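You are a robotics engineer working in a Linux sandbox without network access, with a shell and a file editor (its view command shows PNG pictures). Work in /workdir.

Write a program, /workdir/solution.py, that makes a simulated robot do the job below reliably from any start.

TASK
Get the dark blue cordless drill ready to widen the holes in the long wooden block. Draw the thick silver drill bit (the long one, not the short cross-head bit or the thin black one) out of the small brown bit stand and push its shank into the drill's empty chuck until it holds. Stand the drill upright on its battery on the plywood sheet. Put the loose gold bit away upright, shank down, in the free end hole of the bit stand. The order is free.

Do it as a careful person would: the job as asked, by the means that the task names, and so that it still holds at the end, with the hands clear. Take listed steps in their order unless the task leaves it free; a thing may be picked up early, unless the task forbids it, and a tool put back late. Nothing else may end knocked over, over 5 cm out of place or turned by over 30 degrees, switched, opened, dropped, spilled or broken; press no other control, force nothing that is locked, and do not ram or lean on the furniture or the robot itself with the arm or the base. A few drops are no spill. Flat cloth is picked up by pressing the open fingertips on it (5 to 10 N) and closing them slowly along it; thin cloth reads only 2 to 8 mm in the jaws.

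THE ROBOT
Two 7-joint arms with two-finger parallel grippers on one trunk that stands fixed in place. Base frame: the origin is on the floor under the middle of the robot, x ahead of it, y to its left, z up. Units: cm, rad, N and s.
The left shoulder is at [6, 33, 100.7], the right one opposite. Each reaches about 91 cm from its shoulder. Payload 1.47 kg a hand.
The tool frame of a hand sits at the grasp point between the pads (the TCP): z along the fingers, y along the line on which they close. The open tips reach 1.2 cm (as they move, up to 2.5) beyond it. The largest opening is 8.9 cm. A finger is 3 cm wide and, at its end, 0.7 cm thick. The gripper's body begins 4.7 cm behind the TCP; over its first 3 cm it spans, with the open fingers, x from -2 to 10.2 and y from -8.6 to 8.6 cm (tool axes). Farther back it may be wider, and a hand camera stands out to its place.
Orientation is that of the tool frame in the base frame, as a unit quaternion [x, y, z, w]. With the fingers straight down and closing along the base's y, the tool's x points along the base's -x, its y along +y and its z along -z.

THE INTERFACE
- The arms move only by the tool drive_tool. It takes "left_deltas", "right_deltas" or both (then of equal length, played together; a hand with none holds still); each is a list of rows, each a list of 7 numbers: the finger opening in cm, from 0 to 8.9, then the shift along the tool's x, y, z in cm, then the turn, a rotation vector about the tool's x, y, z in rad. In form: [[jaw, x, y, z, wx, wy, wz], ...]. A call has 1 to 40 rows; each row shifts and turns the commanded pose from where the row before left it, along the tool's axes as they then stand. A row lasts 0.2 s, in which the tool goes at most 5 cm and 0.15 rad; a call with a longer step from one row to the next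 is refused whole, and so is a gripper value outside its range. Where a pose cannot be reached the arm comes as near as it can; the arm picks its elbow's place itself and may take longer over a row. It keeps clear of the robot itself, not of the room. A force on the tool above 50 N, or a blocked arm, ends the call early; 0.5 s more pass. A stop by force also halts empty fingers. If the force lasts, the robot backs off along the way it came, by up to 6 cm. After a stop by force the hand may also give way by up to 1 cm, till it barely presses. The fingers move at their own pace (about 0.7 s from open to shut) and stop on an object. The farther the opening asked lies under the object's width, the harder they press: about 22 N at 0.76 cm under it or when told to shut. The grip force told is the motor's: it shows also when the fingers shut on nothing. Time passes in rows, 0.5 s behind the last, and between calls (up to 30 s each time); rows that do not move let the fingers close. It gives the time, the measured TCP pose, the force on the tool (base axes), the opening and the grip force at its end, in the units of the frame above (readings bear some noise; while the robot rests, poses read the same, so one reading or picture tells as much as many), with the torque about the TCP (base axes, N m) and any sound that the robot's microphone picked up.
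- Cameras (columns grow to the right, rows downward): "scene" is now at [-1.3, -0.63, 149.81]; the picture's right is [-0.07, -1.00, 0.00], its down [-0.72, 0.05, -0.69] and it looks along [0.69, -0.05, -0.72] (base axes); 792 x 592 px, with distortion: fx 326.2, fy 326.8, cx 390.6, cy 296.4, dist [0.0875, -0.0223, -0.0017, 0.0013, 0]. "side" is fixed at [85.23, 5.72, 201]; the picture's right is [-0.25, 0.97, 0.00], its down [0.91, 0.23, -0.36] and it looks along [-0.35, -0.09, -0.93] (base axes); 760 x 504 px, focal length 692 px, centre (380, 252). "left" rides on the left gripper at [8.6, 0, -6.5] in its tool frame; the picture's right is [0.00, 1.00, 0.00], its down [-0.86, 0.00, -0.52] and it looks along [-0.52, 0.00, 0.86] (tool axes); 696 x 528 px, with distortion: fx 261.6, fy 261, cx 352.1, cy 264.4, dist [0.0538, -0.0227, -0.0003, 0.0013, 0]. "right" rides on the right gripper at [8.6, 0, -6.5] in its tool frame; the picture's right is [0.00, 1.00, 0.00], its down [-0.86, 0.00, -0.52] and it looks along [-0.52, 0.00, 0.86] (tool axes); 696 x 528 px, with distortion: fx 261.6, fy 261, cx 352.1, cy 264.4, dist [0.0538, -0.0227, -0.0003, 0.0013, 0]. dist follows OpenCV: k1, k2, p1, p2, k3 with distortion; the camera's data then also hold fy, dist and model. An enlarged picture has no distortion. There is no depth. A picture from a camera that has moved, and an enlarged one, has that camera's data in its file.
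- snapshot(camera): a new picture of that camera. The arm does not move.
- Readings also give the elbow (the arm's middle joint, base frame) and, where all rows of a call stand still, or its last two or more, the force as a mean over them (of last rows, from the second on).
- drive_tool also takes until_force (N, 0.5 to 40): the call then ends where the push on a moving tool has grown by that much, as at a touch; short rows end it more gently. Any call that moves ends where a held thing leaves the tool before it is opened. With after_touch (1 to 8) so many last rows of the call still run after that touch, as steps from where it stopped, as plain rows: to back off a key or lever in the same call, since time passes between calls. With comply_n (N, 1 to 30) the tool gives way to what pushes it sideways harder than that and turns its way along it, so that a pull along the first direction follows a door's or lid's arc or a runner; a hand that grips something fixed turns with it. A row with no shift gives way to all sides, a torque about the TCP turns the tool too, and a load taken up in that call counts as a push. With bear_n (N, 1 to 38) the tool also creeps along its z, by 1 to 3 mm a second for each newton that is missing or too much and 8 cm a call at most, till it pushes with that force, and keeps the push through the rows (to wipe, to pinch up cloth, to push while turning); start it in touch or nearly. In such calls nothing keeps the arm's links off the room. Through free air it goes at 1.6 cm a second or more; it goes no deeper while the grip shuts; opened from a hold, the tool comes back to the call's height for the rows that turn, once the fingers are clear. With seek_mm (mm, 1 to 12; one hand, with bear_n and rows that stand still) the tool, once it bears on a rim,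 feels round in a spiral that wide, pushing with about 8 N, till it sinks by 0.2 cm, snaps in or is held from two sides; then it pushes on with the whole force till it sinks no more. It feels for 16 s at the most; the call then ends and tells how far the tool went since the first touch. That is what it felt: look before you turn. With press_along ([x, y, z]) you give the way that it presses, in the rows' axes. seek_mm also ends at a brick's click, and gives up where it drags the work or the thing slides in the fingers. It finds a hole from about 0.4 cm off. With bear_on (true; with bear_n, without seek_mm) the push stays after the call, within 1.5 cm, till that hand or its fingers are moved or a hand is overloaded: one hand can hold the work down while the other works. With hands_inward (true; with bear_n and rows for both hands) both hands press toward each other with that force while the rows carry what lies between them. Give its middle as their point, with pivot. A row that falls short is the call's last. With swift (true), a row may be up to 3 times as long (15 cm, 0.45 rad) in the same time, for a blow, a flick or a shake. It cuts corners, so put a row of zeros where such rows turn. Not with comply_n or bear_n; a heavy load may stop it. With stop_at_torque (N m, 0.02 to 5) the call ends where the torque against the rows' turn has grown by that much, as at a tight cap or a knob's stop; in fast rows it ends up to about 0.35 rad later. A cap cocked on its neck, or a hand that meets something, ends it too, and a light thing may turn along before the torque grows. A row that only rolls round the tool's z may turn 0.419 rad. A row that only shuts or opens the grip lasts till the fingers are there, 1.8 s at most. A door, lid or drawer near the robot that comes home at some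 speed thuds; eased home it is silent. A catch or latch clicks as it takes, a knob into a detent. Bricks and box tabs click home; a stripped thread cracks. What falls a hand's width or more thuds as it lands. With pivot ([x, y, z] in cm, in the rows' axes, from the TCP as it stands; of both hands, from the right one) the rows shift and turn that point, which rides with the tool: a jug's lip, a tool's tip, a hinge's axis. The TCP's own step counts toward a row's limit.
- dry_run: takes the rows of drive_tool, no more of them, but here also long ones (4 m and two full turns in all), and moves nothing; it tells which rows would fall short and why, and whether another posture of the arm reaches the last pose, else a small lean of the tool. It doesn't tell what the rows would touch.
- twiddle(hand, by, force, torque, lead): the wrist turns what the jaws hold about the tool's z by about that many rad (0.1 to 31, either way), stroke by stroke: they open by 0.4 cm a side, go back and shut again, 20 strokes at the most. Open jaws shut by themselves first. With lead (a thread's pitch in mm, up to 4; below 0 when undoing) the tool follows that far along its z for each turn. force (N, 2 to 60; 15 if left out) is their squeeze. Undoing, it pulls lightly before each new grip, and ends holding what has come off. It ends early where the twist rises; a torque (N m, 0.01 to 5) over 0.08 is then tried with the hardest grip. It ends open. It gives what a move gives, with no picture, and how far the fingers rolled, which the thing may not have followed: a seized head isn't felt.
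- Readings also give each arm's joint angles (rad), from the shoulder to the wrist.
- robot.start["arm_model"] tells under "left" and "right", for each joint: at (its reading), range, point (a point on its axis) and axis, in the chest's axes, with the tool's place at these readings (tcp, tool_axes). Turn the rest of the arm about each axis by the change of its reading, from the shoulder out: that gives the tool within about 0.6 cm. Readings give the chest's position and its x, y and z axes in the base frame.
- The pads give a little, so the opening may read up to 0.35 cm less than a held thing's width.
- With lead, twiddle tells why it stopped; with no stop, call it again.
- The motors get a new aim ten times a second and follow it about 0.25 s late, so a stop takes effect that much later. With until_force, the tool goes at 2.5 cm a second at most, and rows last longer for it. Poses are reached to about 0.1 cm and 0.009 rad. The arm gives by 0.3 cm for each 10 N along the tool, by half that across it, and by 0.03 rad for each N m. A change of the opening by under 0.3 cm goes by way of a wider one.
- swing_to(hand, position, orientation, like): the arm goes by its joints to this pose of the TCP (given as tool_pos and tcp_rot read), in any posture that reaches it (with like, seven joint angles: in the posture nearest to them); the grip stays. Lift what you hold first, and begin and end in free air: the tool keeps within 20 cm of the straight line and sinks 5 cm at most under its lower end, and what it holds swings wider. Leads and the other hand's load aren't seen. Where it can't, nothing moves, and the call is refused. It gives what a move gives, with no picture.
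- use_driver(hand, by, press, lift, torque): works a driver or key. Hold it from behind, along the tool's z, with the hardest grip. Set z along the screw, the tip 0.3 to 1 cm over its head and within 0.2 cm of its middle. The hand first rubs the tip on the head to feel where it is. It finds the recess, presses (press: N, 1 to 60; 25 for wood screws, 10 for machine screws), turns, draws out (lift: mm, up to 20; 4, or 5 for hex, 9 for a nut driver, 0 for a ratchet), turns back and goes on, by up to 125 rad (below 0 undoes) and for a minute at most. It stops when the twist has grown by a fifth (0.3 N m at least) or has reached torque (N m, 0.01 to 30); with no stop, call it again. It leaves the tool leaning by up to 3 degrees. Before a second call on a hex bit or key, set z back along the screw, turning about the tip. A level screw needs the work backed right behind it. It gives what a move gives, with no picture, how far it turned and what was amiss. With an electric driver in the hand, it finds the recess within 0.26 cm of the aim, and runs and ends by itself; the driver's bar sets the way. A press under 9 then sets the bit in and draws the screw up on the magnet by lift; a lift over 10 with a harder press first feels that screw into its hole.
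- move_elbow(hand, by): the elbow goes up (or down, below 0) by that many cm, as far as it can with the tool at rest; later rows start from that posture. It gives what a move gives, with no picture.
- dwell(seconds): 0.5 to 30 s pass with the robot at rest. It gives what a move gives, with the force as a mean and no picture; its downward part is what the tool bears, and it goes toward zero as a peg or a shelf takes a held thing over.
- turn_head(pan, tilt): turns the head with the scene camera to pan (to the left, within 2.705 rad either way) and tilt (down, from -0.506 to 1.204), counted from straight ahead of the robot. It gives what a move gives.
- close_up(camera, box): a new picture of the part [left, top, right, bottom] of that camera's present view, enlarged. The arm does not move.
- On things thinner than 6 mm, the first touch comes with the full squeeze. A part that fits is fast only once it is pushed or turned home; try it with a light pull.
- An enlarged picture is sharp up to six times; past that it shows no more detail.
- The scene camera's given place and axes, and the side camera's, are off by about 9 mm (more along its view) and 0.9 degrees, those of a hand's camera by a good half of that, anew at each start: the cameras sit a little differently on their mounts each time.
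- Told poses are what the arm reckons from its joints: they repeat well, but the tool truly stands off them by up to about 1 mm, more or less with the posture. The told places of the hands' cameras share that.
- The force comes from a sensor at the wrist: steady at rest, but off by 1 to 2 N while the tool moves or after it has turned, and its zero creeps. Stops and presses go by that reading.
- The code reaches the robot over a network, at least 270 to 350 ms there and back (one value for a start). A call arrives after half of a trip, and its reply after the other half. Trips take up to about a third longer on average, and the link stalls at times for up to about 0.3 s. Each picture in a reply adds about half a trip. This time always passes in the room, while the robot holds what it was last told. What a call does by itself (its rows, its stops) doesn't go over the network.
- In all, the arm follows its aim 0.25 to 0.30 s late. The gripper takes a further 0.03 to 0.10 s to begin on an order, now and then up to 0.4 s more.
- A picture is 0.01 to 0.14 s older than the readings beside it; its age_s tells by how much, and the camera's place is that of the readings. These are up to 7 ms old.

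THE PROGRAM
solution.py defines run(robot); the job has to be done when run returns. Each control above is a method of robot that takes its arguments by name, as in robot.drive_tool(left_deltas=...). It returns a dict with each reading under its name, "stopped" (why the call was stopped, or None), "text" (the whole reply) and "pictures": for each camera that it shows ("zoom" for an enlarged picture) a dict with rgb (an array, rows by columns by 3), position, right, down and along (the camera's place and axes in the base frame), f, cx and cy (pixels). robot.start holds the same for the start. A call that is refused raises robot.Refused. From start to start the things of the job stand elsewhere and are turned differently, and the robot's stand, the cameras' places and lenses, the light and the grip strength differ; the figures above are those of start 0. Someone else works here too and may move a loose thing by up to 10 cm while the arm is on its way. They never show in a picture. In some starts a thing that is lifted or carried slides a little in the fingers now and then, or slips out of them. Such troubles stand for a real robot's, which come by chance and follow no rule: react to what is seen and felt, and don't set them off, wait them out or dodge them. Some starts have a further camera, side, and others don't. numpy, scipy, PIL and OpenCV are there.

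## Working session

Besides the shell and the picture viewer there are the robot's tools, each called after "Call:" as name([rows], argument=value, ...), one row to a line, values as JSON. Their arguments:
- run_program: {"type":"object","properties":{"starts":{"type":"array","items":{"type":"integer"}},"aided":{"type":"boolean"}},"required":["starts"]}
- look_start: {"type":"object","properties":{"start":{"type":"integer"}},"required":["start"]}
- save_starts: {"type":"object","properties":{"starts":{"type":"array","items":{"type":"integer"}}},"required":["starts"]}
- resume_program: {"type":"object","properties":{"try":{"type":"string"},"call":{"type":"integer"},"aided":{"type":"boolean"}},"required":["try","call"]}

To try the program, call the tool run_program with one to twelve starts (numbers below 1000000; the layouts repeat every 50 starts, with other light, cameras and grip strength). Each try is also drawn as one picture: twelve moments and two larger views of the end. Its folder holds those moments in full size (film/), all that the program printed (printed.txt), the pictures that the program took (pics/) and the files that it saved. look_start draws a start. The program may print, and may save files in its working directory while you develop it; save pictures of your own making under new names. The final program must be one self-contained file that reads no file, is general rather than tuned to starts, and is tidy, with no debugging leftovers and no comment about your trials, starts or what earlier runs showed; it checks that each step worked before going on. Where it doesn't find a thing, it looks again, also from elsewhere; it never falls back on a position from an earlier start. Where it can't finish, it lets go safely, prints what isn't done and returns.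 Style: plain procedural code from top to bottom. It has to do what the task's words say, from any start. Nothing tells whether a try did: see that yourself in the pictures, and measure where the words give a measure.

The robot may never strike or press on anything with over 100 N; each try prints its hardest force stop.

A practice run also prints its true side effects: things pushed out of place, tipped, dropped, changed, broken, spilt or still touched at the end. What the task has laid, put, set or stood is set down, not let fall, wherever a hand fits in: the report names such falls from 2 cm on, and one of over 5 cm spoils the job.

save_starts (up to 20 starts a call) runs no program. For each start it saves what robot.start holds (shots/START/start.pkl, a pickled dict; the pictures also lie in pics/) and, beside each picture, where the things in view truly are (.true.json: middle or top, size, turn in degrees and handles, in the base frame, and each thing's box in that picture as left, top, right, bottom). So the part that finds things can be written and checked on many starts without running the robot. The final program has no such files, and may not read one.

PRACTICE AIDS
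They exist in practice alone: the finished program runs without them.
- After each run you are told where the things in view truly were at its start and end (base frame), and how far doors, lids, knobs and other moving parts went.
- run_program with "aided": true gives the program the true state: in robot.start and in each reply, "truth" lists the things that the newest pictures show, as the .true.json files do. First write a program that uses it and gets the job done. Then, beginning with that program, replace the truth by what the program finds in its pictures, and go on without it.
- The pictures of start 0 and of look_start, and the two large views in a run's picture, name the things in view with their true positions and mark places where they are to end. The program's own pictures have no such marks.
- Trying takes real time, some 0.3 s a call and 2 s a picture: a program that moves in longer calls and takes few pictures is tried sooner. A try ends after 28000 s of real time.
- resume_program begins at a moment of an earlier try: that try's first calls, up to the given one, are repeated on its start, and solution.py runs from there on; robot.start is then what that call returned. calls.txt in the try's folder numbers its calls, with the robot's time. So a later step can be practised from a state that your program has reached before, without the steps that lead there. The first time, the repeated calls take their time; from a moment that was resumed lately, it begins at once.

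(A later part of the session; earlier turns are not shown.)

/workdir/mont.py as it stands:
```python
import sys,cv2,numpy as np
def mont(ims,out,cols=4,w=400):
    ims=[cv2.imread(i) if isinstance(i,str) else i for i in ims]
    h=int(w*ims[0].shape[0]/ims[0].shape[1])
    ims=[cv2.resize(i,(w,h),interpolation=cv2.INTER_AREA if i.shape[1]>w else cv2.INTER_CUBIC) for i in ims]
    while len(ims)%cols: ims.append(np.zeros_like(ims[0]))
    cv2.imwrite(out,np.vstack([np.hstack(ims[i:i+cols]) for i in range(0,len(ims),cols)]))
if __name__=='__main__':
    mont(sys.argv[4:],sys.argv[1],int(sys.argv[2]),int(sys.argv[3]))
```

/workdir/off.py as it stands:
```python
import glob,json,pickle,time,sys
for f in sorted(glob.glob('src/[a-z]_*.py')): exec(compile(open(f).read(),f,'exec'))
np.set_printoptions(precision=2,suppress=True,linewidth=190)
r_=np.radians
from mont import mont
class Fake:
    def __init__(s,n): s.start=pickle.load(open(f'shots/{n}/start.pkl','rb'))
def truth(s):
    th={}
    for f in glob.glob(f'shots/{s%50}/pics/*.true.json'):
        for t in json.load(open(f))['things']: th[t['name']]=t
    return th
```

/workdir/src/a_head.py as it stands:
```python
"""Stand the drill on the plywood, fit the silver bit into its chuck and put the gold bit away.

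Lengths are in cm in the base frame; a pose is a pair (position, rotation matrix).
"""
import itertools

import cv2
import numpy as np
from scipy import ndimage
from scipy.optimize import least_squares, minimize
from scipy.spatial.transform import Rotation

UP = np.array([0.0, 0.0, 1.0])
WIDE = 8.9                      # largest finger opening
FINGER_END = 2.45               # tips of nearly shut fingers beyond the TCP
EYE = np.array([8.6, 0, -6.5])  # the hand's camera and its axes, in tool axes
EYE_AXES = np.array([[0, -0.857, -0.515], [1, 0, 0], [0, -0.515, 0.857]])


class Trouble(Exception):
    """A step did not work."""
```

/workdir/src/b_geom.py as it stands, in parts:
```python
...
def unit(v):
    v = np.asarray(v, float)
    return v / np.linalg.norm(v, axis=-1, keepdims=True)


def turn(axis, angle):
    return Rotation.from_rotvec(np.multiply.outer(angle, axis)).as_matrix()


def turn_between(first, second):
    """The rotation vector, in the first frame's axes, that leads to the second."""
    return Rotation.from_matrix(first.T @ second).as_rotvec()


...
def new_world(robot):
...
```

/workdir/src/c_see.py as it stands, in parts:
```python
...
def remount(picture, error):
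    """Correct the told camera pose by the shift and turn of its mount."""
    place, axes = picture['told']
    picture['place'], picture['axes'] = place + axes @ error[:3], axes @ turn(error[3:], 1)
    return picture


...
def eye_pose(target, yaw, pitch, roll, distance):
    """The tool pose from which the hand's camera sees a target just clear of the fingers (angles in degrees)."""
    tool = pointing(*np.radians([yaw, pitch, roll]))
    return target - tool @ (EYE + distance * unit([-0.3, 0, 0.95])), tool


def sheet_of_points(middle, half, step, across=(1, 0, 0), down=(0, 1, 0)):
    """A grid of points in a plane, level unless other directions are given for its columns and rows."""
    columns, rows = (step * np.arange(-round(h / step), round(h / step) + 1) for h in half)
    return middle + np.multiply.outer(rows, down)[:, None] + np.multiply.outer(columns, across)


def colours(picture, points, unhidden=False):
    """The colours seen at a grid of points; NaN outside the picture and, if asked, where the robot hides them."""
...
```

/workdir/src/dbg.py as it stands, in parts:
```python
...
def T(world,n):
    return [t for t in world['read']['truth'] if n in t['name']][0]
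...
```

Call:
run_program(starts=[3,5,13,17,18,21,27,29,33,34,36,38], aided=true)

```text
start 3: the program ran to its end; ended at 52 s after 37 calls; force stops 0; side effects: none; picture: runs/013_start3/film.png
truly, at the start (base frame, cm): drill chuck middle [65.0, 21.0, 106.2], turned to -0.0 degrees (shut 0.0, open 360.0); cordless angle drill middle [65.0, 23.1, 94.4], turned -90.0 degrees; plywood sheet top [62.0, -32.0, 76.2], turned 90.0 degrees; gold drill bit middle [54.8, 10.0, 75.3], turned 90.0 degrees; first bit stand hole top [54.2, 21.9, 76.0], turned 19.0 degrees; drill direction switch middle [65.5, 23.9, 96.2], slid to 0.5 (shut -0.5, open 0.5); drill trigger middle [65.0, 22.6, 92.9], slid to -0.0 (shut 0.0, open 0.7); thick silver drill bit middle [47.5, 19.6, 80.7], turned 19.0 degrees
truly, at the end (base frame, cm): drill chuck middle [65.0, 21.0, 106.2], turned to -0.0 degrees (shut 0.0, open 360.0); cordless angle drill middle [65.0, 23.1, 94.4], turned -90.0 degrees; plywood sheet top [62.0, -32.0, 76.2], turned 90.0 degrees; gold drill bit middle [54.8, 10.0, 75.3], turned 90.0 degrees; first bit stand hole top [54.2, 21.9, 76.0], turned 19.0 degrees; drill direction switch middle [65.5, 23.9, 96.2], slid to 0.5 (shut -0.5, open 0.5); drill trigger middle [65.0, 22.6, 92.9], slid to -0.0 (shut 0.0, open 0.7); thin black drill bit middle [50.9, 20.8, 80.7], turned 19.0 degrees; thick silver drill bit middle [47.5, 19.6, 80.7], turned 19.0 degrees; sleep key middle [77.8, 43.4, 77.2], slid to -0.0 (shut 0.0, open 0.2); mute key middle [77.7, 46.0, 77.2], slid to -0.0 (shut 0.0, open 0.2); quieter key middle [77.6, 48.6, 77.2], slid to -0.0 (shut 0.0, open 0.2); two amp-hour battery pack middle [65.0, 22.8, 78.6], turned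 -90.0 degrees; louder key middle [77.5, 51.2, 77.2], slid to -0.0 (shut 0.0, open 0.2)
truly, parts that move: drill chuck turns from 0 (shut) to 360 (open) degrees: -0 at the start, -0 to -0 on the way, -0 at the end; drill direction switch slides from -5 (shut) to 5 (open) mm: 5 at the start, 5 to 5 on the way, 5 at the end; drill trigger slides from 0 (shut) to 7 (open) mm: -0 at the start, -0 to -0 on the way, -0 at the end; louder key slides from 0 (shut) to 2 (open) mm: -0 at the start, -0 to -0 on the way, -0 at the end; sleep key slides from 0 (shut) to 2 (open) mm: -0 at the start, -0 to -0 on the way, -0 at the end; mute key slides from 0 (shut) to 2 (open) mm: -0 at the start, -0 to -0 on the way, -0 at the end; quieter key slides from 0 (shut) to 2 (open) mm: -0 at the start, -0 to -0 on the way, -0 at the end

start 5: the program ran to its end; ended at 50 s after 36 calls; force stops 0; side effects: none; picture: runs/013_start5/film.png
truly, at the start (base frame, cm): drill chuck middle [60.0, 26.0, 106.2], turned to -0.0 degrees (shut 0.0, open 360.0); cordless angle drill middle [60.0, 28.1, 94.4], turned -90.0 degrees; plywood sheet top [57.0, -27.0, 76.2], turned 90.0 degrees; gold drill bit middle [49.8, 15.0, 75.3], turned 90.0 degrees; first bit stand hole top [59.9, 15.2, 76.0], turned 108.0 degrees; drill direction switch middle [60.5, 28.9, 96.2], slid to 0.5 (shut -0.5, open 0.5); drill trigger middle [60.0, 27.6, 92.9], slid to -0.0 (shut 0.0, open 0.7)
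truly, at the end (base frame, cm): drill chuck middle [60.0, 26.0, 106.2], turned to -0.0 degrees (shut 0.0, open 360.0); cordless angle drill middle [60.0, 28.1, 94.4], turned -90.0 degrees; plywood sheet top [57.0, -27.0, 76.2], turned 90.0 degrees; gold drill bit middle [49.8, 15.0, 75.3], turned 90.0 degrees; first bit stand hole top [59.9, 15.2, 76.0], turned 108.0 degrees; drill direction switch middle [60.5, 28.9, 96.2], slid to 0.5 (shut -0.5, open 0.5); drill trigger middle [60.0, 27.6, 92.9], slid to -0.0 (shut 0.0, open 0.7); two amp-hour battery pack middle [60.0, 27.8, 78.6], turned -90.0 degrees; sleep key middle [72.8, 48.4, 77.2], slid to -0.0 (shut 0.0, open 0.2); mute key middle [72.7, 51.0, 77.2], slid to -0.0 (shut 0.0, open 0.2); quieter key middle [72.6, 53.6, 77.2], slid to -0.0 (shut 0.0, open 0.2); escape key middle [76.7, 47.7, 77.3], slid to -0.0 (shut 0.0, open 0.4); louder key middle [72.5, 56.2, 77.2], slid to -0.0 (shut 0.0, open 0.2); f-one key middle [76.6, 51.5, 77.3], slid to -0.0 (shut 0.0, open 0.4); zoom key middle [78.0, 45.4, 77.1], slid to -0.0 (shut 0.0, open 0.2); f-two key middle [76.5, 53.4, 77.3], slid to -0.0 (shut 0.0, open 0.4)
truly, parts that move: drill chuck turns from 0 (shut) to 360 (open) degrees: -0 at the start, -0 to -0 on the way, -0 at the end; drill direction switch slides from -5 (shut) to 5 (open) mm: 5 at the start, 5 to 5 on the way, 5 at the end; drill trigger slides from 0 (shut) to 7 (open) mm: -0 at the start, -0 to -0 on the way, -0 at the end; sleep key slides from 0 (shut) to 2 (open) mm: -0 at the start, -0 to -0 on the way, -0 at the end; mute key slides from 0 (shut) to 2 (open) mm: -0 at the start, -0 to -0 on the way, -0 at the end; quieter key slides from 0 (shut) to 2 (open) mm: -0 at the start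, -0 to -0 on the way, -0 at the end; escape key slides from 0 (shut) to 4 (open) mm: -0 at the start, -0 to -0 on the way, -0 at the end; louder key slides from 0 (shut) to 2 (open) mm: -0 at the start, -0 to -0 on the way, -0 at the end

start 13: the program ran to its end; ended at 54 s after 36 calls; force stops 0; side effects: none; picture: runs/013_start13/film.png
truly, at the start (base frame, cm): drill chuck middle [65.0, 26.0, 106.2], turned to -0.0 degrees (shut 0.0, open 360.0); cordless angle drill middle [65.0, 28.1, 94.4], turned -90.0 degrees; plywood sheet top [62.0, -27.0, 76.2], turned 90.0 degrees; gold drill bit middle [54.8, 15.0, 75.3], turned 90.0 degrees; first bit stand hole top [44.0, 30.1, 76.0], turned 118.0 degrees; bar clamp middle [42.4, 0.5, 68.1], turned 152.0 degrees; wooden block middle [55.6, -9.2, 80.6], turned 90.0 degrees
truly, at the end (base frame, cm): drill chuck middle [65.0, 26.0, 106.2], turned to -0.0 degrees (shut 0.0, open 360.0); cordless angle drill middle [65.0, 28.1, 94.4], turned -90.0 degrees; plywood sheet top [62.0, -27.0, 76.2], turned 90.0 degrees; gold drill bit middle [54.8, 15.0, 75.3], turned 90.0 degrees; first bit stand hole top [44.0, 30.1, 76.0], turned 118.0 degrees; drill trigger middle [65.0, 27.6, 92.9], slid to -0.0 (shut 0.0, open 0.7); thick silver drill bit middle [47.2, 24.0, 80.7], turned 118.0 degrees; thin black drill bit middle [45.6, 27.0, 80.7], turned 118.0 degrees; two amp-hour battery pack middle [65.0, 27.8, 78.6], turned -90.0 degrees; sleep key middle [77.8, 48.4, 77.2], slid to -0.0 (shut 0.0, open 0.2); cross-head driver bit middle [48.8, 20.9, 79.5], turned 118.0 degrees; mute key middle [77.7, 51.0, 77.2], slid to -0.0 (shut 0.0, open 0.2)
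truly, parts that move: drill chuck turns from 0 (shut) to 360 (open) degrees: -0 at the start, -0 to -0 on the way, -0 at the end; drill direction switch slides from -5 (shut) to 5 (open) mm: 5 at the start, 5 to 5 on the way, 5 at the end; drill trigger slides from 0 (shut) to 7 (open) mm: -0 at the start, -0 to -0 on the way, -0 at the end; sleep key slides from 0 (shut) to 2 (open) mm: -0 at the start, -0 to -0 on the way, -0 at the end; mute key slides from 0 (shut) to 2 (open) mm: -0 at the start, -0 to -0 on the way, -0 at the end

start 17: the program ran to its end; ended at 51 s after 36 calls; force stops 0; side effects: none; picture: runs/013_start17/film.png
truly, at the start (base frame, cm): drill chuck middle [70.0, 31.1, 106.2], turned to -0.0 degrees (shut 0.0, open 360.0); cordless angle drill middle [70.0, 33.1, 94.4], turned -90.0 degrees; plywood sheet top [67.0, -22.0, 76.2], turned 90.0 degrees; gold drill bit middle [59.7, 20.0, 75.3], turned 90.0 degrees; first bit stand hole top [59.5, 36.3, 76.0], turned 44.0 degrees
truly, at the end (base frame, cm): drill chuck middle [70.0, 31.1, 106.2], turned to -0.0 degrees (shut 0.0, open 360.0); cordless angle drill middle [70.0, 33.1, 94.4], turned -90.0 degrees; plywood sheet top [67.0, -22.0, 76.2], turned 90.0 degrees; gold drill bit middle [59.7, 20.0, 75.3], turned 90.0 degrees; first bit stand hole top [59.5, 36.3, 76.0], turned 44.0 degrees; drill direction switch middle [70.5, 33.9, 96.2], slid to 0.5 (shut -0.5, open 0.5); drill trigger middle [70.0, 32.6, 92.9], slid to -0.0 (shut 0.0, open 0.7); thick silver drill bit middle [54.5, 31.4, 80.7], turned 44.0 degrees; thin black drill bit middle [57.0, 33.8, 80.7], turned 44.0 degrees; cross-head driver bit middle [52.0, 29.0, 79.5], turned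 44.0 degrees; bit stand middle [55.8, 32.6, 76.7], turned 134.0 degrees; two amp-hour battery pack middle [70.0, 32.8, 78.6], turned -90.0 degrees
truly, parts that move: drill chuck turns from 0 (shut) to 360 (open) degrees: -0 at the start, -0 to -0 on the way, -0 at the end; drill direction switch slides from -5 (shut) to 5 (open) mm: 5 at the start, 5 to 5 on the way, 5 at the end; drill trigger slides from 0 (shut) to 7 (open) mm: -0 at the start, -0 to -0 on the way, -0 at the end

start 18: the program ran to its end; ended at 50 s after 37 calls; force stops 0; side effects: none; picture: runs/013_start18/film.png
truly, at the start (base frame, cm): drill chuck middle [65.0, 21.1, 106.2], turned to -0.0 degrees (shut 0.0, open 360.0); cordless angle drill middle [65.0, 23.1, 94.4], turned -90.0 degrees; plywood sheet top [62.0, -32.0, 76.2], turned 90.0 degrees; gold drill bit middle [54.7, 10.0, 75.3], turned 90.0 degrees; first bit stand hole top [56.1, 17.3, 76.0], turned -91.0 degrees; drill direction switch middle [65.5, 23.9, 96.2], slid to 0.5 (shut -0.5, open 0.5); bar clamp middle [42.4, -4.5, 68.1], turned 152.0 degrees; drill trigger middle [65.0, 22.6, 92.9], slid to -0.0 (shut 0.0, open 0.7)
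truly, at the end (base frame, cm): drill chuck middle [65.0, 21.1, 106.2], turned to -0.0 degrees (shut 0.0, open 360.0); cordless angle drill middle [65.0, 23.1, 94.4], turned -90.0 degrees; plywood sheet top [62.0, -32.0, 76.2], turned 90.0 degrees; gold drill bit middle [54.7, 10.0, 75.3], turned 90.0 degrees; first bit stand hole top [56.1, 17.3, 76.0], turned -91.0 degrees; drill direction switch middle [65.5, 23.9, 96.2], slid to 0.5 (shut -0.5, open 0.5); drill trigger middle [65.0, 22.6, 92.9], slid to -0.0 (shut 0.0, open 0.7); thick silver drill bit middle [56.2, 24.3, 80.7], turned -91.0 degrees; cross-head driver bit middle [56.2, 27.8, 79.5], turned -91.0 degrees; thin black drill bit middle [56.2, 20.8, 80.7], turned -91.0 degrees; sleep key middle [77.8, 43.4, 77.2], slid to -0.0 (shut 0.0, open 0.2); mute key middle [77.7, 46.0, 77.2], slid to -0.0 (shut 0.0, open 0.2); quieter key middle [77.5, 48.6, 77.2], slid to -0.0 (shut 0.0, open 0.2); two amp-hour battery pack middle [65.0, 22.8, 78.6], turned -90.0 degrees; louder key middle [77.4, 51.2, 77.2], slid to -0.0 (shut 0.0, open 0.2)
truly, parts that move: drill chuck turns from 0 (shut) to 360 (open) degrees: -0 at the start, -0 to -0 on the way, -0 at the end; drill direction switch slides from -5 (shut) to 5 (open) mm: 5 at the start, 5 to 5 on the way, 5 at the end; drill trigger slides from 0 (shut) to 7 (open) mm: -0 at the start, -0 to -0 on the way, -0 at the end; sleep key slides from 0 (shut) to 2 (open) mm: -0 at the start, -0 to -0 on the way, -0 at the end; mute key slides from 0 (shut) to 2 (open) mm: -0 at the start, -0 to -0 on the way, -0 at the end; quieter key slides from 0 (shut) to 2 (open) mm: -0 at the start, -0 to -0 on the way, -0 at the end; louder key slides from 0 (shut) to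 2 (open) mm: -0 at the start, -0 to -0 on the way, -0 at the end

start 21: the program ran to its end; ended at 50 s after 36 calls; force stops 0; side effects: none; picture: runs/013_start21/film.png
truly, at the start (base frame, cm): drill chuck middle [65.0, 26.1, 106.2], turned to -0.0 degrees (shut 0.0, open 360.0); cordless angle drill middle [65.0, 28.1, 94.4], turned -90.0 degrees; plywood sheet top [62.0, -27.0, 76.2], turned 90.0 degrees; gold drill bit middle [54.7, 15.0, 75.3], turned 90.0 degrees; first bit stand hole top [84.7, 26.0, 76.0], turned -14.0 degrees; wooden block middle [55.7, -9.2, 80.6], turned 90.0 degrees; bar clamp middle [42.4, 0.5, 68.1], turned 152.0 degrees; drill direction switch middle [65.5, 28.9, 96.2], slid to 0.5 (shut -0.5, open 0.5)
truly, at the end (base frame, cm): drill chuck middle [65.0, 26.1, 106.2], turned to -0.0 degrees (shut 0.0, open 360.0); cordless angle drill middle [65.0, 28.1, 94.4], turned -90.0 degrees; plywood sheet top [62.0, -27.0, 76.2], turned 90.0 degrees; gold drill bit middle [54.7, 15.0, 75.3], turned 90.0 degrees; first bit stand hole top [84.7, 26.0, 76.0], turned -14.0 degrees; drill direction switch middle [65.5, 28.9, 96.2], slid to 0.5 (shut -0.5, open 0.5); drill trigger middle [65.0, 27.6, 92.9], slid to -0.0 (shut 0.0, open 0.7); two amp-hour battery pack middle [65.0, 27.8, 78.6], turned -90.0 degrees; cross-head driver bit middle [74.5, 28.5, 79.5], turned -14.0 degrees; thick silver drill bit middle [77.9, 27.7, 80.7], turned -14.0 degrees
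truly, parts that move: drill chuck turns from 0 (shut) to 360 (open) degrees: -0 at the start, -0 to -0 on the way, -0 at the end; drill direction switch slides from -5 (shut) to 5 (open) mm: 5 at the start, 5 to 5 on the way, 5 at the end; drill trigger slides from 0 (shut) to 7 (open) mm: -0 at the start, -0 to -0 on the way, -0 at the end; sleep key slides from 0 (shut) to 2 (open) mm: -0 at the start, -0 to -0 on the way, -0 at the end; mute key slides from 0 (shut) to 2 (open) mm: -0 at the start, -0 to -0 on the way, -0 at the end

start 27: the program ran to its end; ended at 53 s after 35 calls; force stops 0; side effects: none; picture: runs/013_start27/film.png
truly, at the start (base frame, cm): drill chuck middle [65.0, 26.0, 106.2], turned to -0.0 degrees (shut 0.0, open 360.0); cordless angle drill middle [65.0, 28.1, 94.4], turned -90.0 degrees; plywood sheet top [62.0, -27.0, 76.2], turned 90.0 degrees; gold drill bit middle [54.8, 15.0, 75.3], turned 90.0 degrees; first bit stand hole top [55.5, 10.3, 76.0], turned -179.0 degrees
truly, at the end (base frame, cm): drill chuck middle [65.0, 26.0, 106.2], turned to -0.0 degrees (shut 0.0, open 360.0); cordless angle drill middle [65.0, 28.1, 94.4], turned -90.0 degrees; plywood sheet top [62.0, -27.0, 76.2], turned 90.0 degrees; gold drill bit middle [54.8, 15.0, 75.3], turned 90.0 degrees; first bit stand hole top [55.5, 10.3, 76.0], turned -179.0 degrees; drill direction switch middle [65.5, 28.9, 96.2], slid to 0.5 (shut -0.5, open 0.5); drill trigger middle [65.0, 27.6, 92.9], slid to -0.0 (shut 0.0, open 0.7); two amp-hour battery pack middle [65.0, 27.8, 78.6], turned -90.0 degrees
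truly, parts that move: drill chuck turns from 0 (shut) to 360 (open) degrees: -0 at the start, -0 to -0 on the way, -0 at the end; drill direction switch slides from -5 (shut) to 5 (open) mm: 5 at the start, 5 to 5 on the way, 5 at the end; drill trigger slides from 0 (shut) to 7 (open) mm: -0 at the start, -0 to -0 on the way, -0 at the end; sleep key slides from 0 (shut) to 2 (open) mm: -0 at the start, -0 to -0 on the way, -0 at the end; mute key slides from 0 (shut) to 2 (open) mm: -0 at the start, -0 to -0 on the way, -0 at the end

start 29: the program ran to its end; ended at 51 s after 36 calls; force stops 0; side effects: none; picture: runs/013_start29/film.png
truly, at the start (base frame, cm): drill chuck middle [65.0, 21.0, 106.2], turned to -0.0 degrees (shut 0.0, open 360.0); cordless angle drill middle [65.0, 23.1, 94.4], turned -90.0 degrees; plywood sheet top [62.0, -32.0, 76.2], turned 90.0 degrees; gold drill bit middle [54.8, 10.0, 75.3], turned 90.0 degrees; first bit stand hole top [50.1, 14.7, 76.0], turned -99.0 degrees; bar clamp middle [42.4, -4.5, 68.1], turned 152.0 degrees; wooden block middle [55.6, -14.2, 80.6], turned 90.0 degrees; drill direction switch middle [65.5, 23.9, 96.2], slid to 0.5 (shut -0.5, open 0.5)
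truly, at the end (base frame, cm): drill chuck middle [65.0, 21.0, 106.2], turned to -0.0 degrees (shut 0.0, open 360.0); cordless angle drill middle [65.0, 23.1, 94.4], turned -90.0 degrees; plywood sheet top [62.0, -32.0, 76.2], turned 90.0 degrees; gold drill bit middle [54.8, 10.0, 75.3], turned 90.0 degrees; first bit stand hole top [50.1, 14.7, 76.0], turned -99.0 degrees; drill direction switch middle [65.5, 23.9, 96.2], slid to 0.5 (shut -0.5, open 0.5); drill trigger middle [65.0, 22.6, 92.9], slid to -0.0 (shut 0.0, open 0.7); cross-head driver bit middle [51.9, 25.1, 79.5], turned -100.0 degrees; thick silver drill bit middle [51.3, 21.6, 80.7], turned -99.0 degrees; sleep key middle [77.8, 43.4, 77.2], slid to -0.0 (shut 0.0, open 0.2); two amp-hour battery pack middle [65.0, 22.8, 78.6], turned -90.0 degrees
truly, parts that move: drill chuck turns from 0 (shut) to 360 (open) degrees: -0 at the start, -0 to -0 on the way, -0 at the end; drill direction switch slides from -5 (shut) to 5 (open) mm: 5 at the start, 5 to 5 on the way, 5 at the end; drill trigger slides from 0 (shut) to 7 (open) mm: -0 at the start, -0 to -0 on the way, -0 at the end; quieter key slides from 0 (shut) to 2 (open) mm: -0 at the start, -0 to -0 on the way, -0 at the end; louder key slides from 0 (shut) to 2 (open) mm: -0 at the start, -0 to -0 on the way, -0 at the end; sleep key slides from 0 (shut) to 2 (open) mm: -0 at the start, -0 to -0 on the way, -0 at the end

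start 33: the program ran to its end; ended at 50 s after 36 calls; force stops 0; side effects: none; picture: runs/013_start33/film.png
truly, at the start (base frame, cm): drill chuck middle [60.0, 26.0, 106.2], turned to -0.0 degrees (shut 0.0, open 360.0); cordless angle drill middle [60.0, 28.1, 94.4], turned -90.0 degrees; plywood sheet top [57.0, -27.0, 76.2], turned 90.0 degrees; gold drill bit middle [49.7, 15.0, 75.3], turned 90.0 degrees; first bit stand hole top [62.8, 7.8, 76.0], turned -90.0 degrees; wooden block middle [50.7, -9.2, 80.6], turned 90.0 degrees; bar clamp middle [37.4, 0.5, 68.1], turned 152.0 degrees; drill direction switch middle [60.5, 28.9, 96.2], slid to 0.5 (shut -0.5, open 0.5)
truly, at the end (base frame, cm): drill chuck middle [60.0, 26.0, 106.2], turned to -0.0 degrees (shut 0.0, open 360.0); cordless angle drill middle [60.0, 28.1, 94.4], turned -90.0 degrees; plywood sheet top [57.0, -27.0, 76.2], turned 90.0 degrees; gold drill bit middle [49.7, 15.0, 75.3], turned 90.0 degrees; first bit stand hole top [62.8, 7.8, 76.0], turned -90.0 degrees; drill direction switch middle [60.5, 28.9, 96.2], slid to 0.5 (shut -0.5, open 0.5); drill trigger middle [60.0, 27.6, 92.9], slid to -0.0 (shut 0.0, open 0.7); two amp-hour battery pack middle [60.0, 27.8, 78.6], turned -90.0 degrees; sleep key middle [72.8, 48.4, 77.2], slid to -0.0 (shut 0.0, open 0.2); mute key middle [72.7, 51.0, 77.2], slid to -0.0 (shut 0.0, open 0.2); quieter key middle [72.5, 53.6, 77.2], slid to -0.0 (shut 0.0, open 0.2); escape key middle [76.7, 47.7, 77.3], slid to -0.0 (shut 0.0, open 0.4); louder key middle [72.4, 56.2, 77.2], slid to -0.0 (shut 0.0, open 0.2); f-one key middle [76.5, 51.5, 77.3], slid to -0.0 (shut 0.0, open 0.4); zoom key middle [78.0,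 45.5, 77.1], slid to -0.0 (shut 0.0, open 0.2); f-two key middle [76.5, 53.4, 77.3], slid to -0.0 (shut 0.0, open 0.4)
truly, parts that move: drill chuck turns from 0 (shut) to 360 (open) degrees: -0 at the start, -0 to -0 on the way, -0 at the end; drill direction switch slides from -5 (shut) to 5 (open) mm: 5 at the start, 5 to 5 on the way, 5 at the end; drill trigger slides from 0 (shut) to 7 (open) mm: -0 at the start, -0 to -0 on the way, -0 at the end; sleep key slides from 0 (shut) to 2 (open) mm: -0 at the start, -0 to -0 on the way, -0 at the end; mute key slides from 0 (shut) to 2 (open) mm: -0 at the start, -0 to -0 on the way, -0 at the end; quieter key slides from 0 (shut) to 2 (open) mm: -0 at the start, -0 to -0 on the way, -0 at the end; escape key slides from 0 (shut) to 4 (open) mm: -0 at the start, -0 to -0 on the way, -0 at the end; louder key slides from 0 (shut) to 2 (open) mm: -0 at the start, -0 to -0 on the way, -0 at the end

start 34: the program ran to its end; ended at 51 s after 36 calls; force stops 0; side effects: none; picture: runs/013_start34/film.png
truly, at the start (base frame, cm): drill chuck middle [70.0, 21.1, 106.2], turned to -0.0 degrees (shut 0.0, open 360.0); cordless angle drill middle [70.0, 23.1, 94.4], turned -90.0 degrees; plywood sheet top [67.0, -32.0, 76.2], turned 90.0 degrees; gold drill bit middle [59.7, 10.0, 75.3], turned 90.0 degrees; first bit stand hole top [70.2, 2.0, 76.0], turned -86.0 degrees
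truly, at the end (base frame, cm): drill chuck middle [70.0, 21.1, 106.2], turned to -0.0 degrees (shut 0.0, open 360.0); cordless angle drill middle [70.0, 23.1, 94.4], turned -90.0 degrees; plywood sheet top [67.0, -32.0, 76.2], turned 90.0 degrees; gold drill bit middle [59.7, 10.0, 75.3], turned 90.0 degrees; first bit stand hole top [70.2, 2.0, 76.0], turned -86.0 degrees; drill direction switch middle [70.5, 23.9, 96.2], slid to 0.5 (shut -0.5, open 0.5); drill trigger middle [70.0, 22.6, 92.9], slid to -0.0 (shut 0.0, open 0.7)
truly, parts that move: drill chuck turns from 0 (shut) to 360 (open) degrees: -0 at the start, -0 to -0 on the way, -0 at the end; drill direction switch slides from -5 (shut) to 5 (open) mm: 5 at the start, 5 to 5 on the way, 5 at the end; drill trigger slides from 0 (shut) to 7 (open) mm: -0 at the start, -0 to -0 on the way, -0 at the end

start 36: the program ran to its end; ended at 51 s after 36 calls; force stops 0; side effects: none; picture: runs/013_start36/film.png
truly, at the start (base frame, cm): drill chuck middle [70.0, 21.1, 106.2], turned to -0.0 degrees (shut 0.0, open 360.0); cordless angle drill middle [70.0, 23.1, 94.4], turned -90.0 degrees; plywood sheet top [67.0, -32.0, 76.2], turned 90.0 degrees; gold drill bit middle [59.7, 10.0, 75.3], turned 90.0 degrees; first bit stand hole top [46.8, 19.2, 76.0], turned -161.0 degrees; bar clamp middle [47.4, -4.5, 68.1], turned 152.0 degrees; wooden block middle [60.7, -14.2, 80.6], turned 90.0 degrees
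truly, at the end (base frame, cm): drill chuck middle [70.0, 21.1, 106.2], turned to -0.0 degrees (shut 0.0, open 360.0); cordless angle drill middle [70.0, 23.1, 94.4], turned -90.0 degrees; plywood sheet top [67.0, -32.0, 76.2], turned 90.0 degrees; gold drill bit middle [59.7, 10.0, 75.3], turned 90.0 degrees; first bit stand hole top [46.8, 19.2, 76.0], turned -161.0 degrees; drill direction switch middle [70.5, 23.9, 96.2], slid to 0.5 (shut -0.5, open 0.5); drill trigger middle [70.0, 22.6, 92.9], slid to -0.0 (shut 0.0, open 0.7); thick silver drill bit middle [53.4, 21.5, 80.7], turned -161.0 degrees; cross-head driver bit middle [56.7, 22.7, 79.5], turned -161.0 degrees; thin black drill bit middle [50.1, 20.3, 80.7], turned -161.0 degrees
truly, parts that move: drill chuck turns from 0 (shut) to 360 (open) degrees: -0 at the start, -0 to -0 on the way, -0 at the end; drill direction switch slides from -5 (shut) to 5 (open) mm: 5 at the start, 5 to 5 on the way, 5 at the end; drill trigger slides from 0 (shut) to 7 (open) mm: -0 at the start, -0 to -0 on the way, -0 at the end

start 38: the program ran to its end; ended at 53 s after 36 calls; force stops 0; side effects: none; picture: runs/013_start38/film.png
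truly, at the start (base frame, cm): drill chuck middle [60.0, 21.0, 106.2], turned to -0.0 degrees (shut 0.0, open 360.0); cordless angle drill middle [60.0, 23.1, 94.4], turned -90.0 degrees; plywood sheet top [57.0, -32.0, 76.2], turned 90.0 degrees; gold drill bit middle [49.8, 10.0, 75.3], turned 90.0 degrees; first bit stand hole top [48.7, 4.1, 76.0], turned 175.0 degrees; wooden block middle [50.6, -14.2, 80.6], turned 90.0 degrees; bar clamp middle [37.4, -4.5, 68.1], turned 152.0 degrees
truly, at the end (base frame, cm): drill chuck middle [60.0, 21.0, 106.2], turned to -0.0 degrees (shut 0.0, open 360.0); cordless angle drill middle [60.0, 23.1, 94.4], turned -90.0 degrees; plywood sheet top [57.0, -32.0, 76.2], turned 90.0 degrees; gold drill bit middle [49.8, 10.0, 75.3], turned 90.0 degrees; first bit stand hole top [48.7, 4.1, 76.0], turned 175.0 degrees; drill direction switch middle [60.5, 23.9, 96.2], slid to 0.5 (shut -0.5, open 0.5); drill trigger middle [60.0, 22.6, 92.9], slid to -0.0 (shut 0.0, open 0.7); sleep key middle [72.8, 43.4, 77.2], slid to -0.0 (shut 0.0, open 0.2); mute key middle [72.7, 46.0, 77.2], slid to -0.0 (shut 0.0, open 0.2); quieter key middle [72.6, 48.6, 77.2], slid to -0.0 (shut 0.0, open 0.2); louder key middle [72.5, 51.2, 77.2], slid to -0.0 (shut 0.0, open 0.2); escape key middle [76.7, 42.7, 77.3], slid to -0.0 (shut 0.0, open 0.4); f-one key middle [76.6, 46.5, 77.3], slid to -0.0 (shut 0.0, open 0.4); f-two key middle [76.5, 48.4, 77.3], slid to -0.0 (shut 0.0, open 0.4); two amp-hour battery pack middle [60.0, 22.8, 78.6], turned -90.0 degrees; f-three key middle [76.4, 50.3, 77.3], slid to -0.0 (shut 0.0, open 0.4)
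truly, parts that move: drill chuck turns from 0 (shut) to 360 (open) degrees: -0 at the start, -0 to -0 on the way, -0 at the end; drill direction switch slides from -5 (shut) to 5 (open) mm: 5 at the start, 5 to 5 on the way, 5 at the end; drill trigger slides from 0 (shut) to 7 (open) mm: -0 at the start, -0 to -0 on the way, -0 at the end; sleep key slides from 0 (shut) to 2 (open) mm: -0 at the start, -0 to -0 on the way, -0 at the end; mute key slides from 0 (shut) to 2 (open) mm: -0 at the start, -0 to -0 on the way, -0 at the end; quieter key slides from 0 (shut) to 2 (open) mm: -0 at the start, -0 to -0 on the way, -0 at the end; louder key slides from 0 (shut) to 2 (open) mm: -0 at the start, -0 to -0 on the way, -0 at the end; escape key slides from 0 (shut) to 4 (open) mm: -0 at the start, -0 to -0 on the way, -0 at the end
```

```bash
cd /workdir; cat > src/d_cal.py <<'E'

# ---------------------------------------------------------------- camera mounts

def landmarks(picture, height):
    """Lines of sight and descriptors of features, found in the picture as it would look from above."""
    points = sheet_of_points(np.array([60, 5, height]), (45, 75), 0.15)
    grey = colours(picture, points, True).mean(2)
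    usable = cv2.erode(np.isfinite(grey).astype(np.uint8), np.ones((15, 15)))
    grey = np.log(np.nan_to_num(grey, nan=100) + 30)
    grey = np.clip(128 + 400 * (grey - cv2.GaussianBlur(grey, None, 15)), 0, 255).astype(np.uint8)
    spots, looks = cv2.SIFT_create(2500).detectAndCompute(grey, usable)
    places = points[0, 0] + 0.15 * np.array([(spot.pt[0] - 0.25, spot.pt[1] - 0.25, 0) for spot in spots])
    return unit(places - picture['place']) @ picture['axes'], looks


def meeting(first, first_sights, second, second_sights):
    """Where pairs of lines of sight meet, and by what angle they miss each other."""
    a, b, base = first_sights @ first['axes'].T, second_sights @ second['axes'].T, second['place'] - first['place']
    normal = np.cross(a, b)
    size = np.linalg.norm(normal, axis=1)
    far_a, far_b = (np.sum(np.cross(base, v) * normal, 1) / size ** 2 for v in (b, a))
    return first['place'] + a * far_a[:, None], normal @ base / size / np.hypot(far_a, far_b)


def calibrate(world, pictures):
    """Find how the cameras sit on their mounts, and the desk's height, from features seen in several pictures."""
    marks = [landmarks(picture, world['desk'] + PLYWOOD_THICK) for picture in pictures]
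    pairs = []
    for i, j in itertools.combinations(range(len(pictures)), 2):
        found = cv2.BFMatcher().knnMatch(marks[i][1], marks[j][1], k=2)
        found = np.array([(m.queryIdx, m.trainIdx) for m, n in found if m.distance < 0.75 * n.distance], int).reshape(-1, 2)
        a, b = marks[i][0][found[:, 0]], marks[j][0][found[:, 1]]
        points, miss = meeting(pictures[i], a, pictures[j], b)
        sound = (abs(miss) < 0.05) & (points[:, 2] > -20) & (points[:, 2] < 110)
        pairs.append((pictures[i], a[sound], pictures[j], b[sound]))

    def misses(errors):
        world['mount'].update(left=errors[:6], scene=errors[6:])
        for picture in pictures:
            remount(picture, world['mount'][picture['camera']])
        return np.concatenate([meeting(*pair)[1] for pair in pairs])

    errors = np.zeros(12)
    for slack in (0.01, 0.003, 0.001):
        errors = least_squares(misses, errors, loss='cauchy', f_scale=slack, x_scale=np.tile([1, 1, 1, 0.02, 0.02, 0.02], 2)).x
    heights = np.concatenate([meeting(*pair)[0][:, 2] for pair in pairs])[abs(misses(errors)) < 0.002]
    common = max(np.arange(60, 90, 0.1), key=lambda level: np.sum(abs(heights - level) < 0.3))
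    world['desk'] = np.median(heights[abs(heights - common) < 0.4]) - PLYWOOD_THICK
    return pairs

E
sed -i "s/^EYE = np/PLYWOOD_THICK = 1.2\nEYE = np/" src/a_head.py
cat > t4.py <<'E'
exec(open('off.py').read())
for d in sorted(glob.glob('runs/01[23]_*')):
    s=int(d.split('start')[1]); w=new_world(Fake(s%50)); pics,poses,t0,t1=pickle.load(open(d+'/survey.pkl','rb'))
    t=time.time(); pairs=calibrate(w,pics); m=np.concatenate([meeting(*p)[1] for p in pairs])
    eye=np.array([R.T@(p['told'][0]-P) for p,(P,R) in zip(pics,poses)])
    print(s,f'{time.time()-t:.1f}s n',len(m),sum(len(p[1]) for p in pairs if p[2]['camera']=='scene'),f'med {np.median(abs(m))*1000:.2f} desk {w["desk"]:.2f}',w['mount']['left']*[1,1,1,57,57,57],w['mount']['scene']*[1,1,1,57,57,57],eye.mean(0),eye.std(0))
    pickle.dump((w,pics,poses,t0,t1),open(f'v/sv{s}.pkl','wb'))
E
python3 t4.py
```

```text
0 4.8s n 1326 338 med 0.85 desk 74.93 [-0.04 -0.02 -0.56 -0.14  0.05  0.52] [ 0.3   0.63  1.02 -0.25 -1.1   0.04] [ 8.66  0.02 -6.43] [0.07 0.06 0.05]
7 4.3s n 1491 398 med 0.91 desk 75.14 [ 0.27 -0.35  0.62 -0.1   0.44  0.47] [-0.43  0.06  0.36 -0.07  0.15  0.17] [ 8.64 -0.04 -6.45] [0.09 0.06 0.03]
13 3.1s n 1277 342 med 0.90 desk 74.86 [ 0.47 -0.42  0.51 -0.25  0.53 -0.08] [ 0.19  0.34 -0.32 -1.04  0.33  0.15] [ 8.6   0.01 -6.52] [0.07 0.1  0.03]
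17 4.0s n 2094 441 med 0.61 desk 75.01 [-0.03 -0.1   0.27  0.05 -0.05  0.28] [-1.02 -0.07  0.14  0.01  1.17  0.51] [ 8.61 -0.02 -6.49] [0.07 0.08 0.05]
18 2.8s n 1559 382 med 0.68 desk 75.08 [0.04 0.04 0.01 0.23 0.1  0.01] [-0.12  0.05 -3.21 -0.64 -0.59  0.82] [ 8.61 -0.01 -6.51] [0.07 0.08 0.02]
21 3.9s n 1113 299 med 0.92 desk 74.87 [ 0.35 -0.15  0.37  0.07  0.52 -0.08] [ 1.2   1.23 -0.5   0.09 -0.29  0.29] [ 8.67 -0.   -6.42] [0.08 0.11 0.03]
27 3.6s n 1546 335 med 0.80 desk 74.89 [ 0.11 -0.48 -0.26  0.03  0.35 -0.02] [ 0.13  1.45 -1.03 -0.08 -0.84 -1.26] [ 8.61  0.   -6.5 ] [0.06 0.06 0.03]
29 3.0s n 1762 459 med 0.66 desk 74.97 [ 0.15  0.11  0.15  0.19  0.21 -0.27] [-0.61  0.25 -0.85 -0.21 -0.11  0.21] [ 8.61 -0.04 -6.47] [0.08 0.07 0.05]
3 2.5s n 1060 291 med 1.00 desk 74.87 [ 0.12 -0.2   0.9  -0.15  0.09 -0.23] [-1.32 -0.95 -0.82 -0.03  0.47  0.08] [ 8.66  0.   -6.43] [0.06 0.08 0.04]
33 3.8s n 1305 339 med 1.32 desk 75.10 [-0.13 -0.05  0.49  0.39  0.25  0.02] [ 0.    0.06  0.01  0.07  0.63 -0.37] [ 8.6  -0.02 -6.49] [0.07 0.07 0.04]
34 2.9s n 1871 391 med 0.68 desk 75.02 [ 0.02 -0.25 -0.56  0.49 -0.34  0.18] [ 0.03 -0.53  0.36 -0.1  -0.09  0.53] [ 8.66  0.01 -6.44] [0.06 0.08 0.01]
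36 2.9s n 1668 424 med 0.87 desk 74.98 [-0.07  0.19  0.41  0.21 -0.45  0.27] [ 1.18 -0.68  1.47  0.78 -0.57 -0.53] [ 8.67  0.01 -6.45] [0.08 0.09 0.04]
38 3.0s n 1518 438 med 0.83 desk 74.86 [ 0.77 -0.4  -0.28  0.03 -0.12  0.17] [ 0.16 -0.43 -1.72 -0.2  -0.22 -0.03] [ 8.61  0.01 -6.52] [0.05 0.08 0.03]
5 3.0s n 1538 353 med 0.82 desk 74.94 [-0.12  0.03  0.21 -0.61  0.46  0.55] [ 0.29  0.38 -0.94  0.34  0.01 -0.  ] [ 8.66  0.03 -6.46] [0.06 0.05 0.03]
```

```bash
cd /workdir; cat > t5.py <<'E'
exec(open('off.py').read())
np.set_printoptions(precision=3)
for s in (17,21,33):
    w,pics,poses,t0,t1=pickle.load(open(f'v/sv{s}.pkl','rb'))
    E=Rotation.from_matrix(EYE_AXES).as_matrix()
    for p,(P,R),(y,yaw,pitch,roll) in zip(pics,poses,((15,0,73,180),(-8,-60,60,90),(15,30,60,90),(-8,0,45,0),(15,-30,60,-90),(15,0,73,0),(-8,-90,55,0),(15,-90,45,0))):
        Pc,Rc=eye_pose(np.array([58,y,76.]),yaw,pitch,roll,58)
        print(s,'cam-tool base',p['told'][0]-P-R@EYE,'rot',turn_between(R@E,p['told'][1]),'tool-cmd',P-Pc,turn_between(Rc,R))
E
python3 t5.py; cat runs/013_start17/pics/006_left.json
```

```text
17 cam-tool base [-0.034  0.108 -0.028] rot [-0.002  0.    -0.001] tool-cmd [-0.012  0.02  -0.023] [ 0.001 -0.    -0.004]
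17 cam-tool base [-0.02   0.097 -0.004] rot [-0.002 -0.     0.001] tool-cmd [ 0.01  -0.042  0.021] [ 0.002 -0.002 -0.001]
17 cam-tool base [ 0.067  0.096 -0.017] rot [-0.003  0.001 -0.001] tool-cmd [ 0.002 -0.02  -0.039] [-0.001  0.003  0.002]
17 cam-tool base [ 0.073  0.129 -0.001] rot [-0.002  0.001 -0.   ] tool-cmd [-0.007 -0.04  -0.001] [ 0.002 -0.004  0.001]
17 cam-tool base [ 0.071  0.137 -0.032] rot [-0.002 -0.001 -0.001] tool-cmd [0.022 0.03  0.001] [0.003 0.    0.001]
17 cam-tool base [ 0.067  0.11  -0.045] rot [-0.003  0.     0.   ] tool-cmd [-0.038  0.04  -0.007] [-0.002  0.002  0.002]
17 cam-tool base [0.003 0.085 0.019] rot [-0.001  0.001  0.002] tool-cmd [-0.04  -0.023 -0.046] [ 0.001 -0.002 -0.004]
17 cam-tool base [0.02  0.07  0.003] rot [-0.001 -0.001 -0.002] tool-cmd [ 0.04  -0.013  0.009] [-0.003 -0.     0.003]
21 cam-tool base [ 0.039 -0.119 -0.038] rot [-0.004  0.    -0.   ] tool-cmd [ 0.038  0.01  -0.003] [0.    0.002 0.002]
21 cam-tool base [ 0.087 -0.161 -0.02 ] rot [-0.004  0.002  0.   ] tool-cmd [-0.04  -0.032  0.021] [ 0.003 -0.     0.004]
21 cam-tool base [ 0.104 -0.162 -0.025] rot [-0.002 -0.001 -0.001] tool-cmd [-0.008  0.02   0.001] [0.002 0.001 0.003]
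21 cam-tool base [ 0.12  -0.147 -0.018] rot [-0.001 -0.002 -0.002] tool-cmd [-0.037 -0.03   0.019] [-0.003  0.     0.003]
21 cam-tool base [ 0.085 -0.127 -0.017] rot [ 0.     0.001 -0.   ] tool-cmd [0.012 0.03  0.011] [-0.001 -0.002  0.002]
21 cam-tool base [ 0.122 -0.135 -0.   ] rot [-0.001 -0.002 -0.002] tool-cmd [ 0.022  0.01  -0.047] [-0.002 -0.002 -0.   ]
21 cam-tool base [ 0.055 -0.161 -0.006] rot [-0.005 -0.001 -0.001] tool-cmd [-0.03  -0.013 -0.036] [ 0.002  0.003 -0.002]
21 cam-tool base [ 0.09  -0.162  0.   ] rot [-0.001 -0.002 -0.001] tool-cmd [-0.01  -0.003 -0.011] [-0.    -0.005  0.   ]
33 cam-tool base [-0.021  0.12  -0.048] rot [-0.003  0.    -0.001] tool-cmd [0.028 0.04  0.007] [-0.002  0.002  0.   ]
33 cam-tool base [-0.004  0.066 -0.025] rot [-0.004 -0.001 -0.001] tool-cmd [-0.03   0.058 -0.019] [ 0.001  0.002 -0.001]
33 cam-tool base [ 0.037  0.122 -0.002] rot [-0.001  0.001 -0.001] tool-cmd [ 0.002 -0.01  -0.039] [0.002 0.001 0.005]
33 cam-tool base [0.061 0.099 0.015] rot [-0.002  0.001  0.001] tool-cmd [ 0.033 -0.     0.029] [ 0.001 -0.001 -0.002]
33 cam-tool base [ 0.004  0.159 -0.005] rot [-0.002  0.002  0.002] tool-cmd [ 0.022  0.02  -0.029] [ 0.002  0.001 -0.002]
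33 cam-tool base [ 0.042  0.075 -0.06 ] rot [-0.002 -0.    -0.002] tool-cmd [-0.038  0.02  -0.027] [-0.002 -0.002 -0.   ]
33 cam-tool base [ 0.01   0.079 -0.01 ] rot [-0.002 -0.002 -0.   ] tool-cmd [-0.04   0.037  0.034] [-0.    -0.002  0.   ]
33 cam-tool base [0.016 0.06  0.003] rot [-0.001 -0.001 -0.   ] tool-cmd [-0.05   0.027 -0.041] [-0.    -0.     0.004]cat: runs/013_start17/pics/006_left.json: No such file or directory
```

```bash
cd /workdir; cat $(ls runs/013_start17/pics/*left.json | sed -n 2p); echo; cat > t5.py <<'E'
exec(open('off.py').read())
print({k:v for k,v in Fake(17).start['pictures']['left'].items() if k!='rgb'})
E=Rotation.from_matrix(EYE_AXES).as_matrix()@turn([1,0,0],-0.0017)
print(E.round(4).tolist())
for s in (17,21,33,13,36,18):
    out=f'{s}'
    for k in (-2,-1,0,1,2):
        w,pics,poses,t0,t1=pickle.load(open(f'v/sv{s}.pkl','rb'))
        for p,(P,R) in zip(pics,poses):
            p['told']=(p['told'][0]+k*(P+R@EYE-p['told'][0]),p['told'][1]@turn(turn_between(p['told'][1],R@E),k))
        pairs=calibrate(w,pics); m=np.concatenate([meeting(*p)[1] for p in pairs if p[2]['camera']=='left'])
        out+=f' | {k}: {np.median(abs(m))*1000:.2f} {w["desk"]:.2f} {w["mount"]["left"][:3]}'
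    print(out)
E
python3 t5.py
```

```text
{"position": [25.08, 15.1, 123.73], "right": [-0.0048, 1.0, -0.0031], "down": [0.667, 0.0055, 0.7451], "along": [0.7451, 0.0015, -0.667], "f": 261.6, "cx": 352.1, "cy": 264.4, "fy": 261.0, "dist": [0.0538, -0.0227, -0.0003, 0.0013, 0], "model": "radial", "age_s": 0.026}
{'position': array([ 14.45,  22.32, 137.56]), 'right': array([-0.,  1., -0.]), 'down': array([0.86, 0.  , 0.52]), 'along': array([ 0.52,  0.  , -0.86]), 'f': 261.6, 'cx': 352.1, 'cy': 264.4, 'fy': 261.0, 'dist': array([ 0.05, -0.02, -0.  ,  0.  ,  0.  ]), 'model': 'radial', 'age_s': 0.041}
[[0.0, -0.8563, -0.5165], [1.0, 0.0, 0.0], [0.0, -0.5165, 0.8563]]
17 | -2: 1.48 75.18 [-0.2  -0.02 -0.1 ] | -1: 1.04 75.06 [-0.1  -0.05  0.09] | 0: 0.65 75.02 [-0.02 -0.09  0.24] | 1: 0.94 74.97 [ 0.03 -0.17  0.38] | 2: 1.44 74.88 [ 0.08 -0.28  0.57]
21 | -2: 2.10 74.83 [ 0.43 -0.06  0.82] | -1: 1.37 74.88 [ 0.38 -0.14  0.64] | 0: 1.04 74.86 [ 0.37 -0.18  0.43] | 1: 1.30 74.88 [ 0.36 -0.2   0.19] | 2: 1.99 74.90 [ 0.26 -0.27 -0.11]
33 | -2: 1.85 75.28 [-0.22 -0.    0.29] | -1: 1.73 75.16 [-0.17 -0.03  0.37] | 0: 1.64 75.06 [-0.13 -0.03  0.47] | 1: 1.93 75.01 [-0.1  -0.03  0.58] | 2: 2.20 74.90 [-0.06 -0.05  0.68]
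13 | -2: 1.88 75.08 [ 0.48 -0.45  0.72] | -1: 1.33 74.98 [ 0.47 -0.45  0.6 ] | 0: 1.02 74.86 [ 0.47 -0.46  0.52] | 1: 1.15 74.74 [ 0.48 -0.47  0.39] | 2: 1.59 74.61 [ 0.5  -0.47  0.24]
36 | -2: 1.76 74.93 [-0.16  0.21  0.39] | -1: 1.31 74.93 [-0.11  0.19  0.39] | 0: 1.02 74.95 [-0.07  0.18  0.43] | 1: 1.16 75.01 [-0.02  0.14  0.45] | 2: 1.60 74.98 [0.03 0.09 0.44]
18 | -2: 1.56 75.05 [-0.02  0.23 -0.55] | -1: 1.11 75.04 [ 0.    0.13 -0.24] | 0: 0.74 75.05 [0.04 0.04 0.02] | 1: 0.99 75.13 [ 0.11 -0.05  0.24] | 2: 1.45 75.14 [ 0.19 -0.14  0.43]
```

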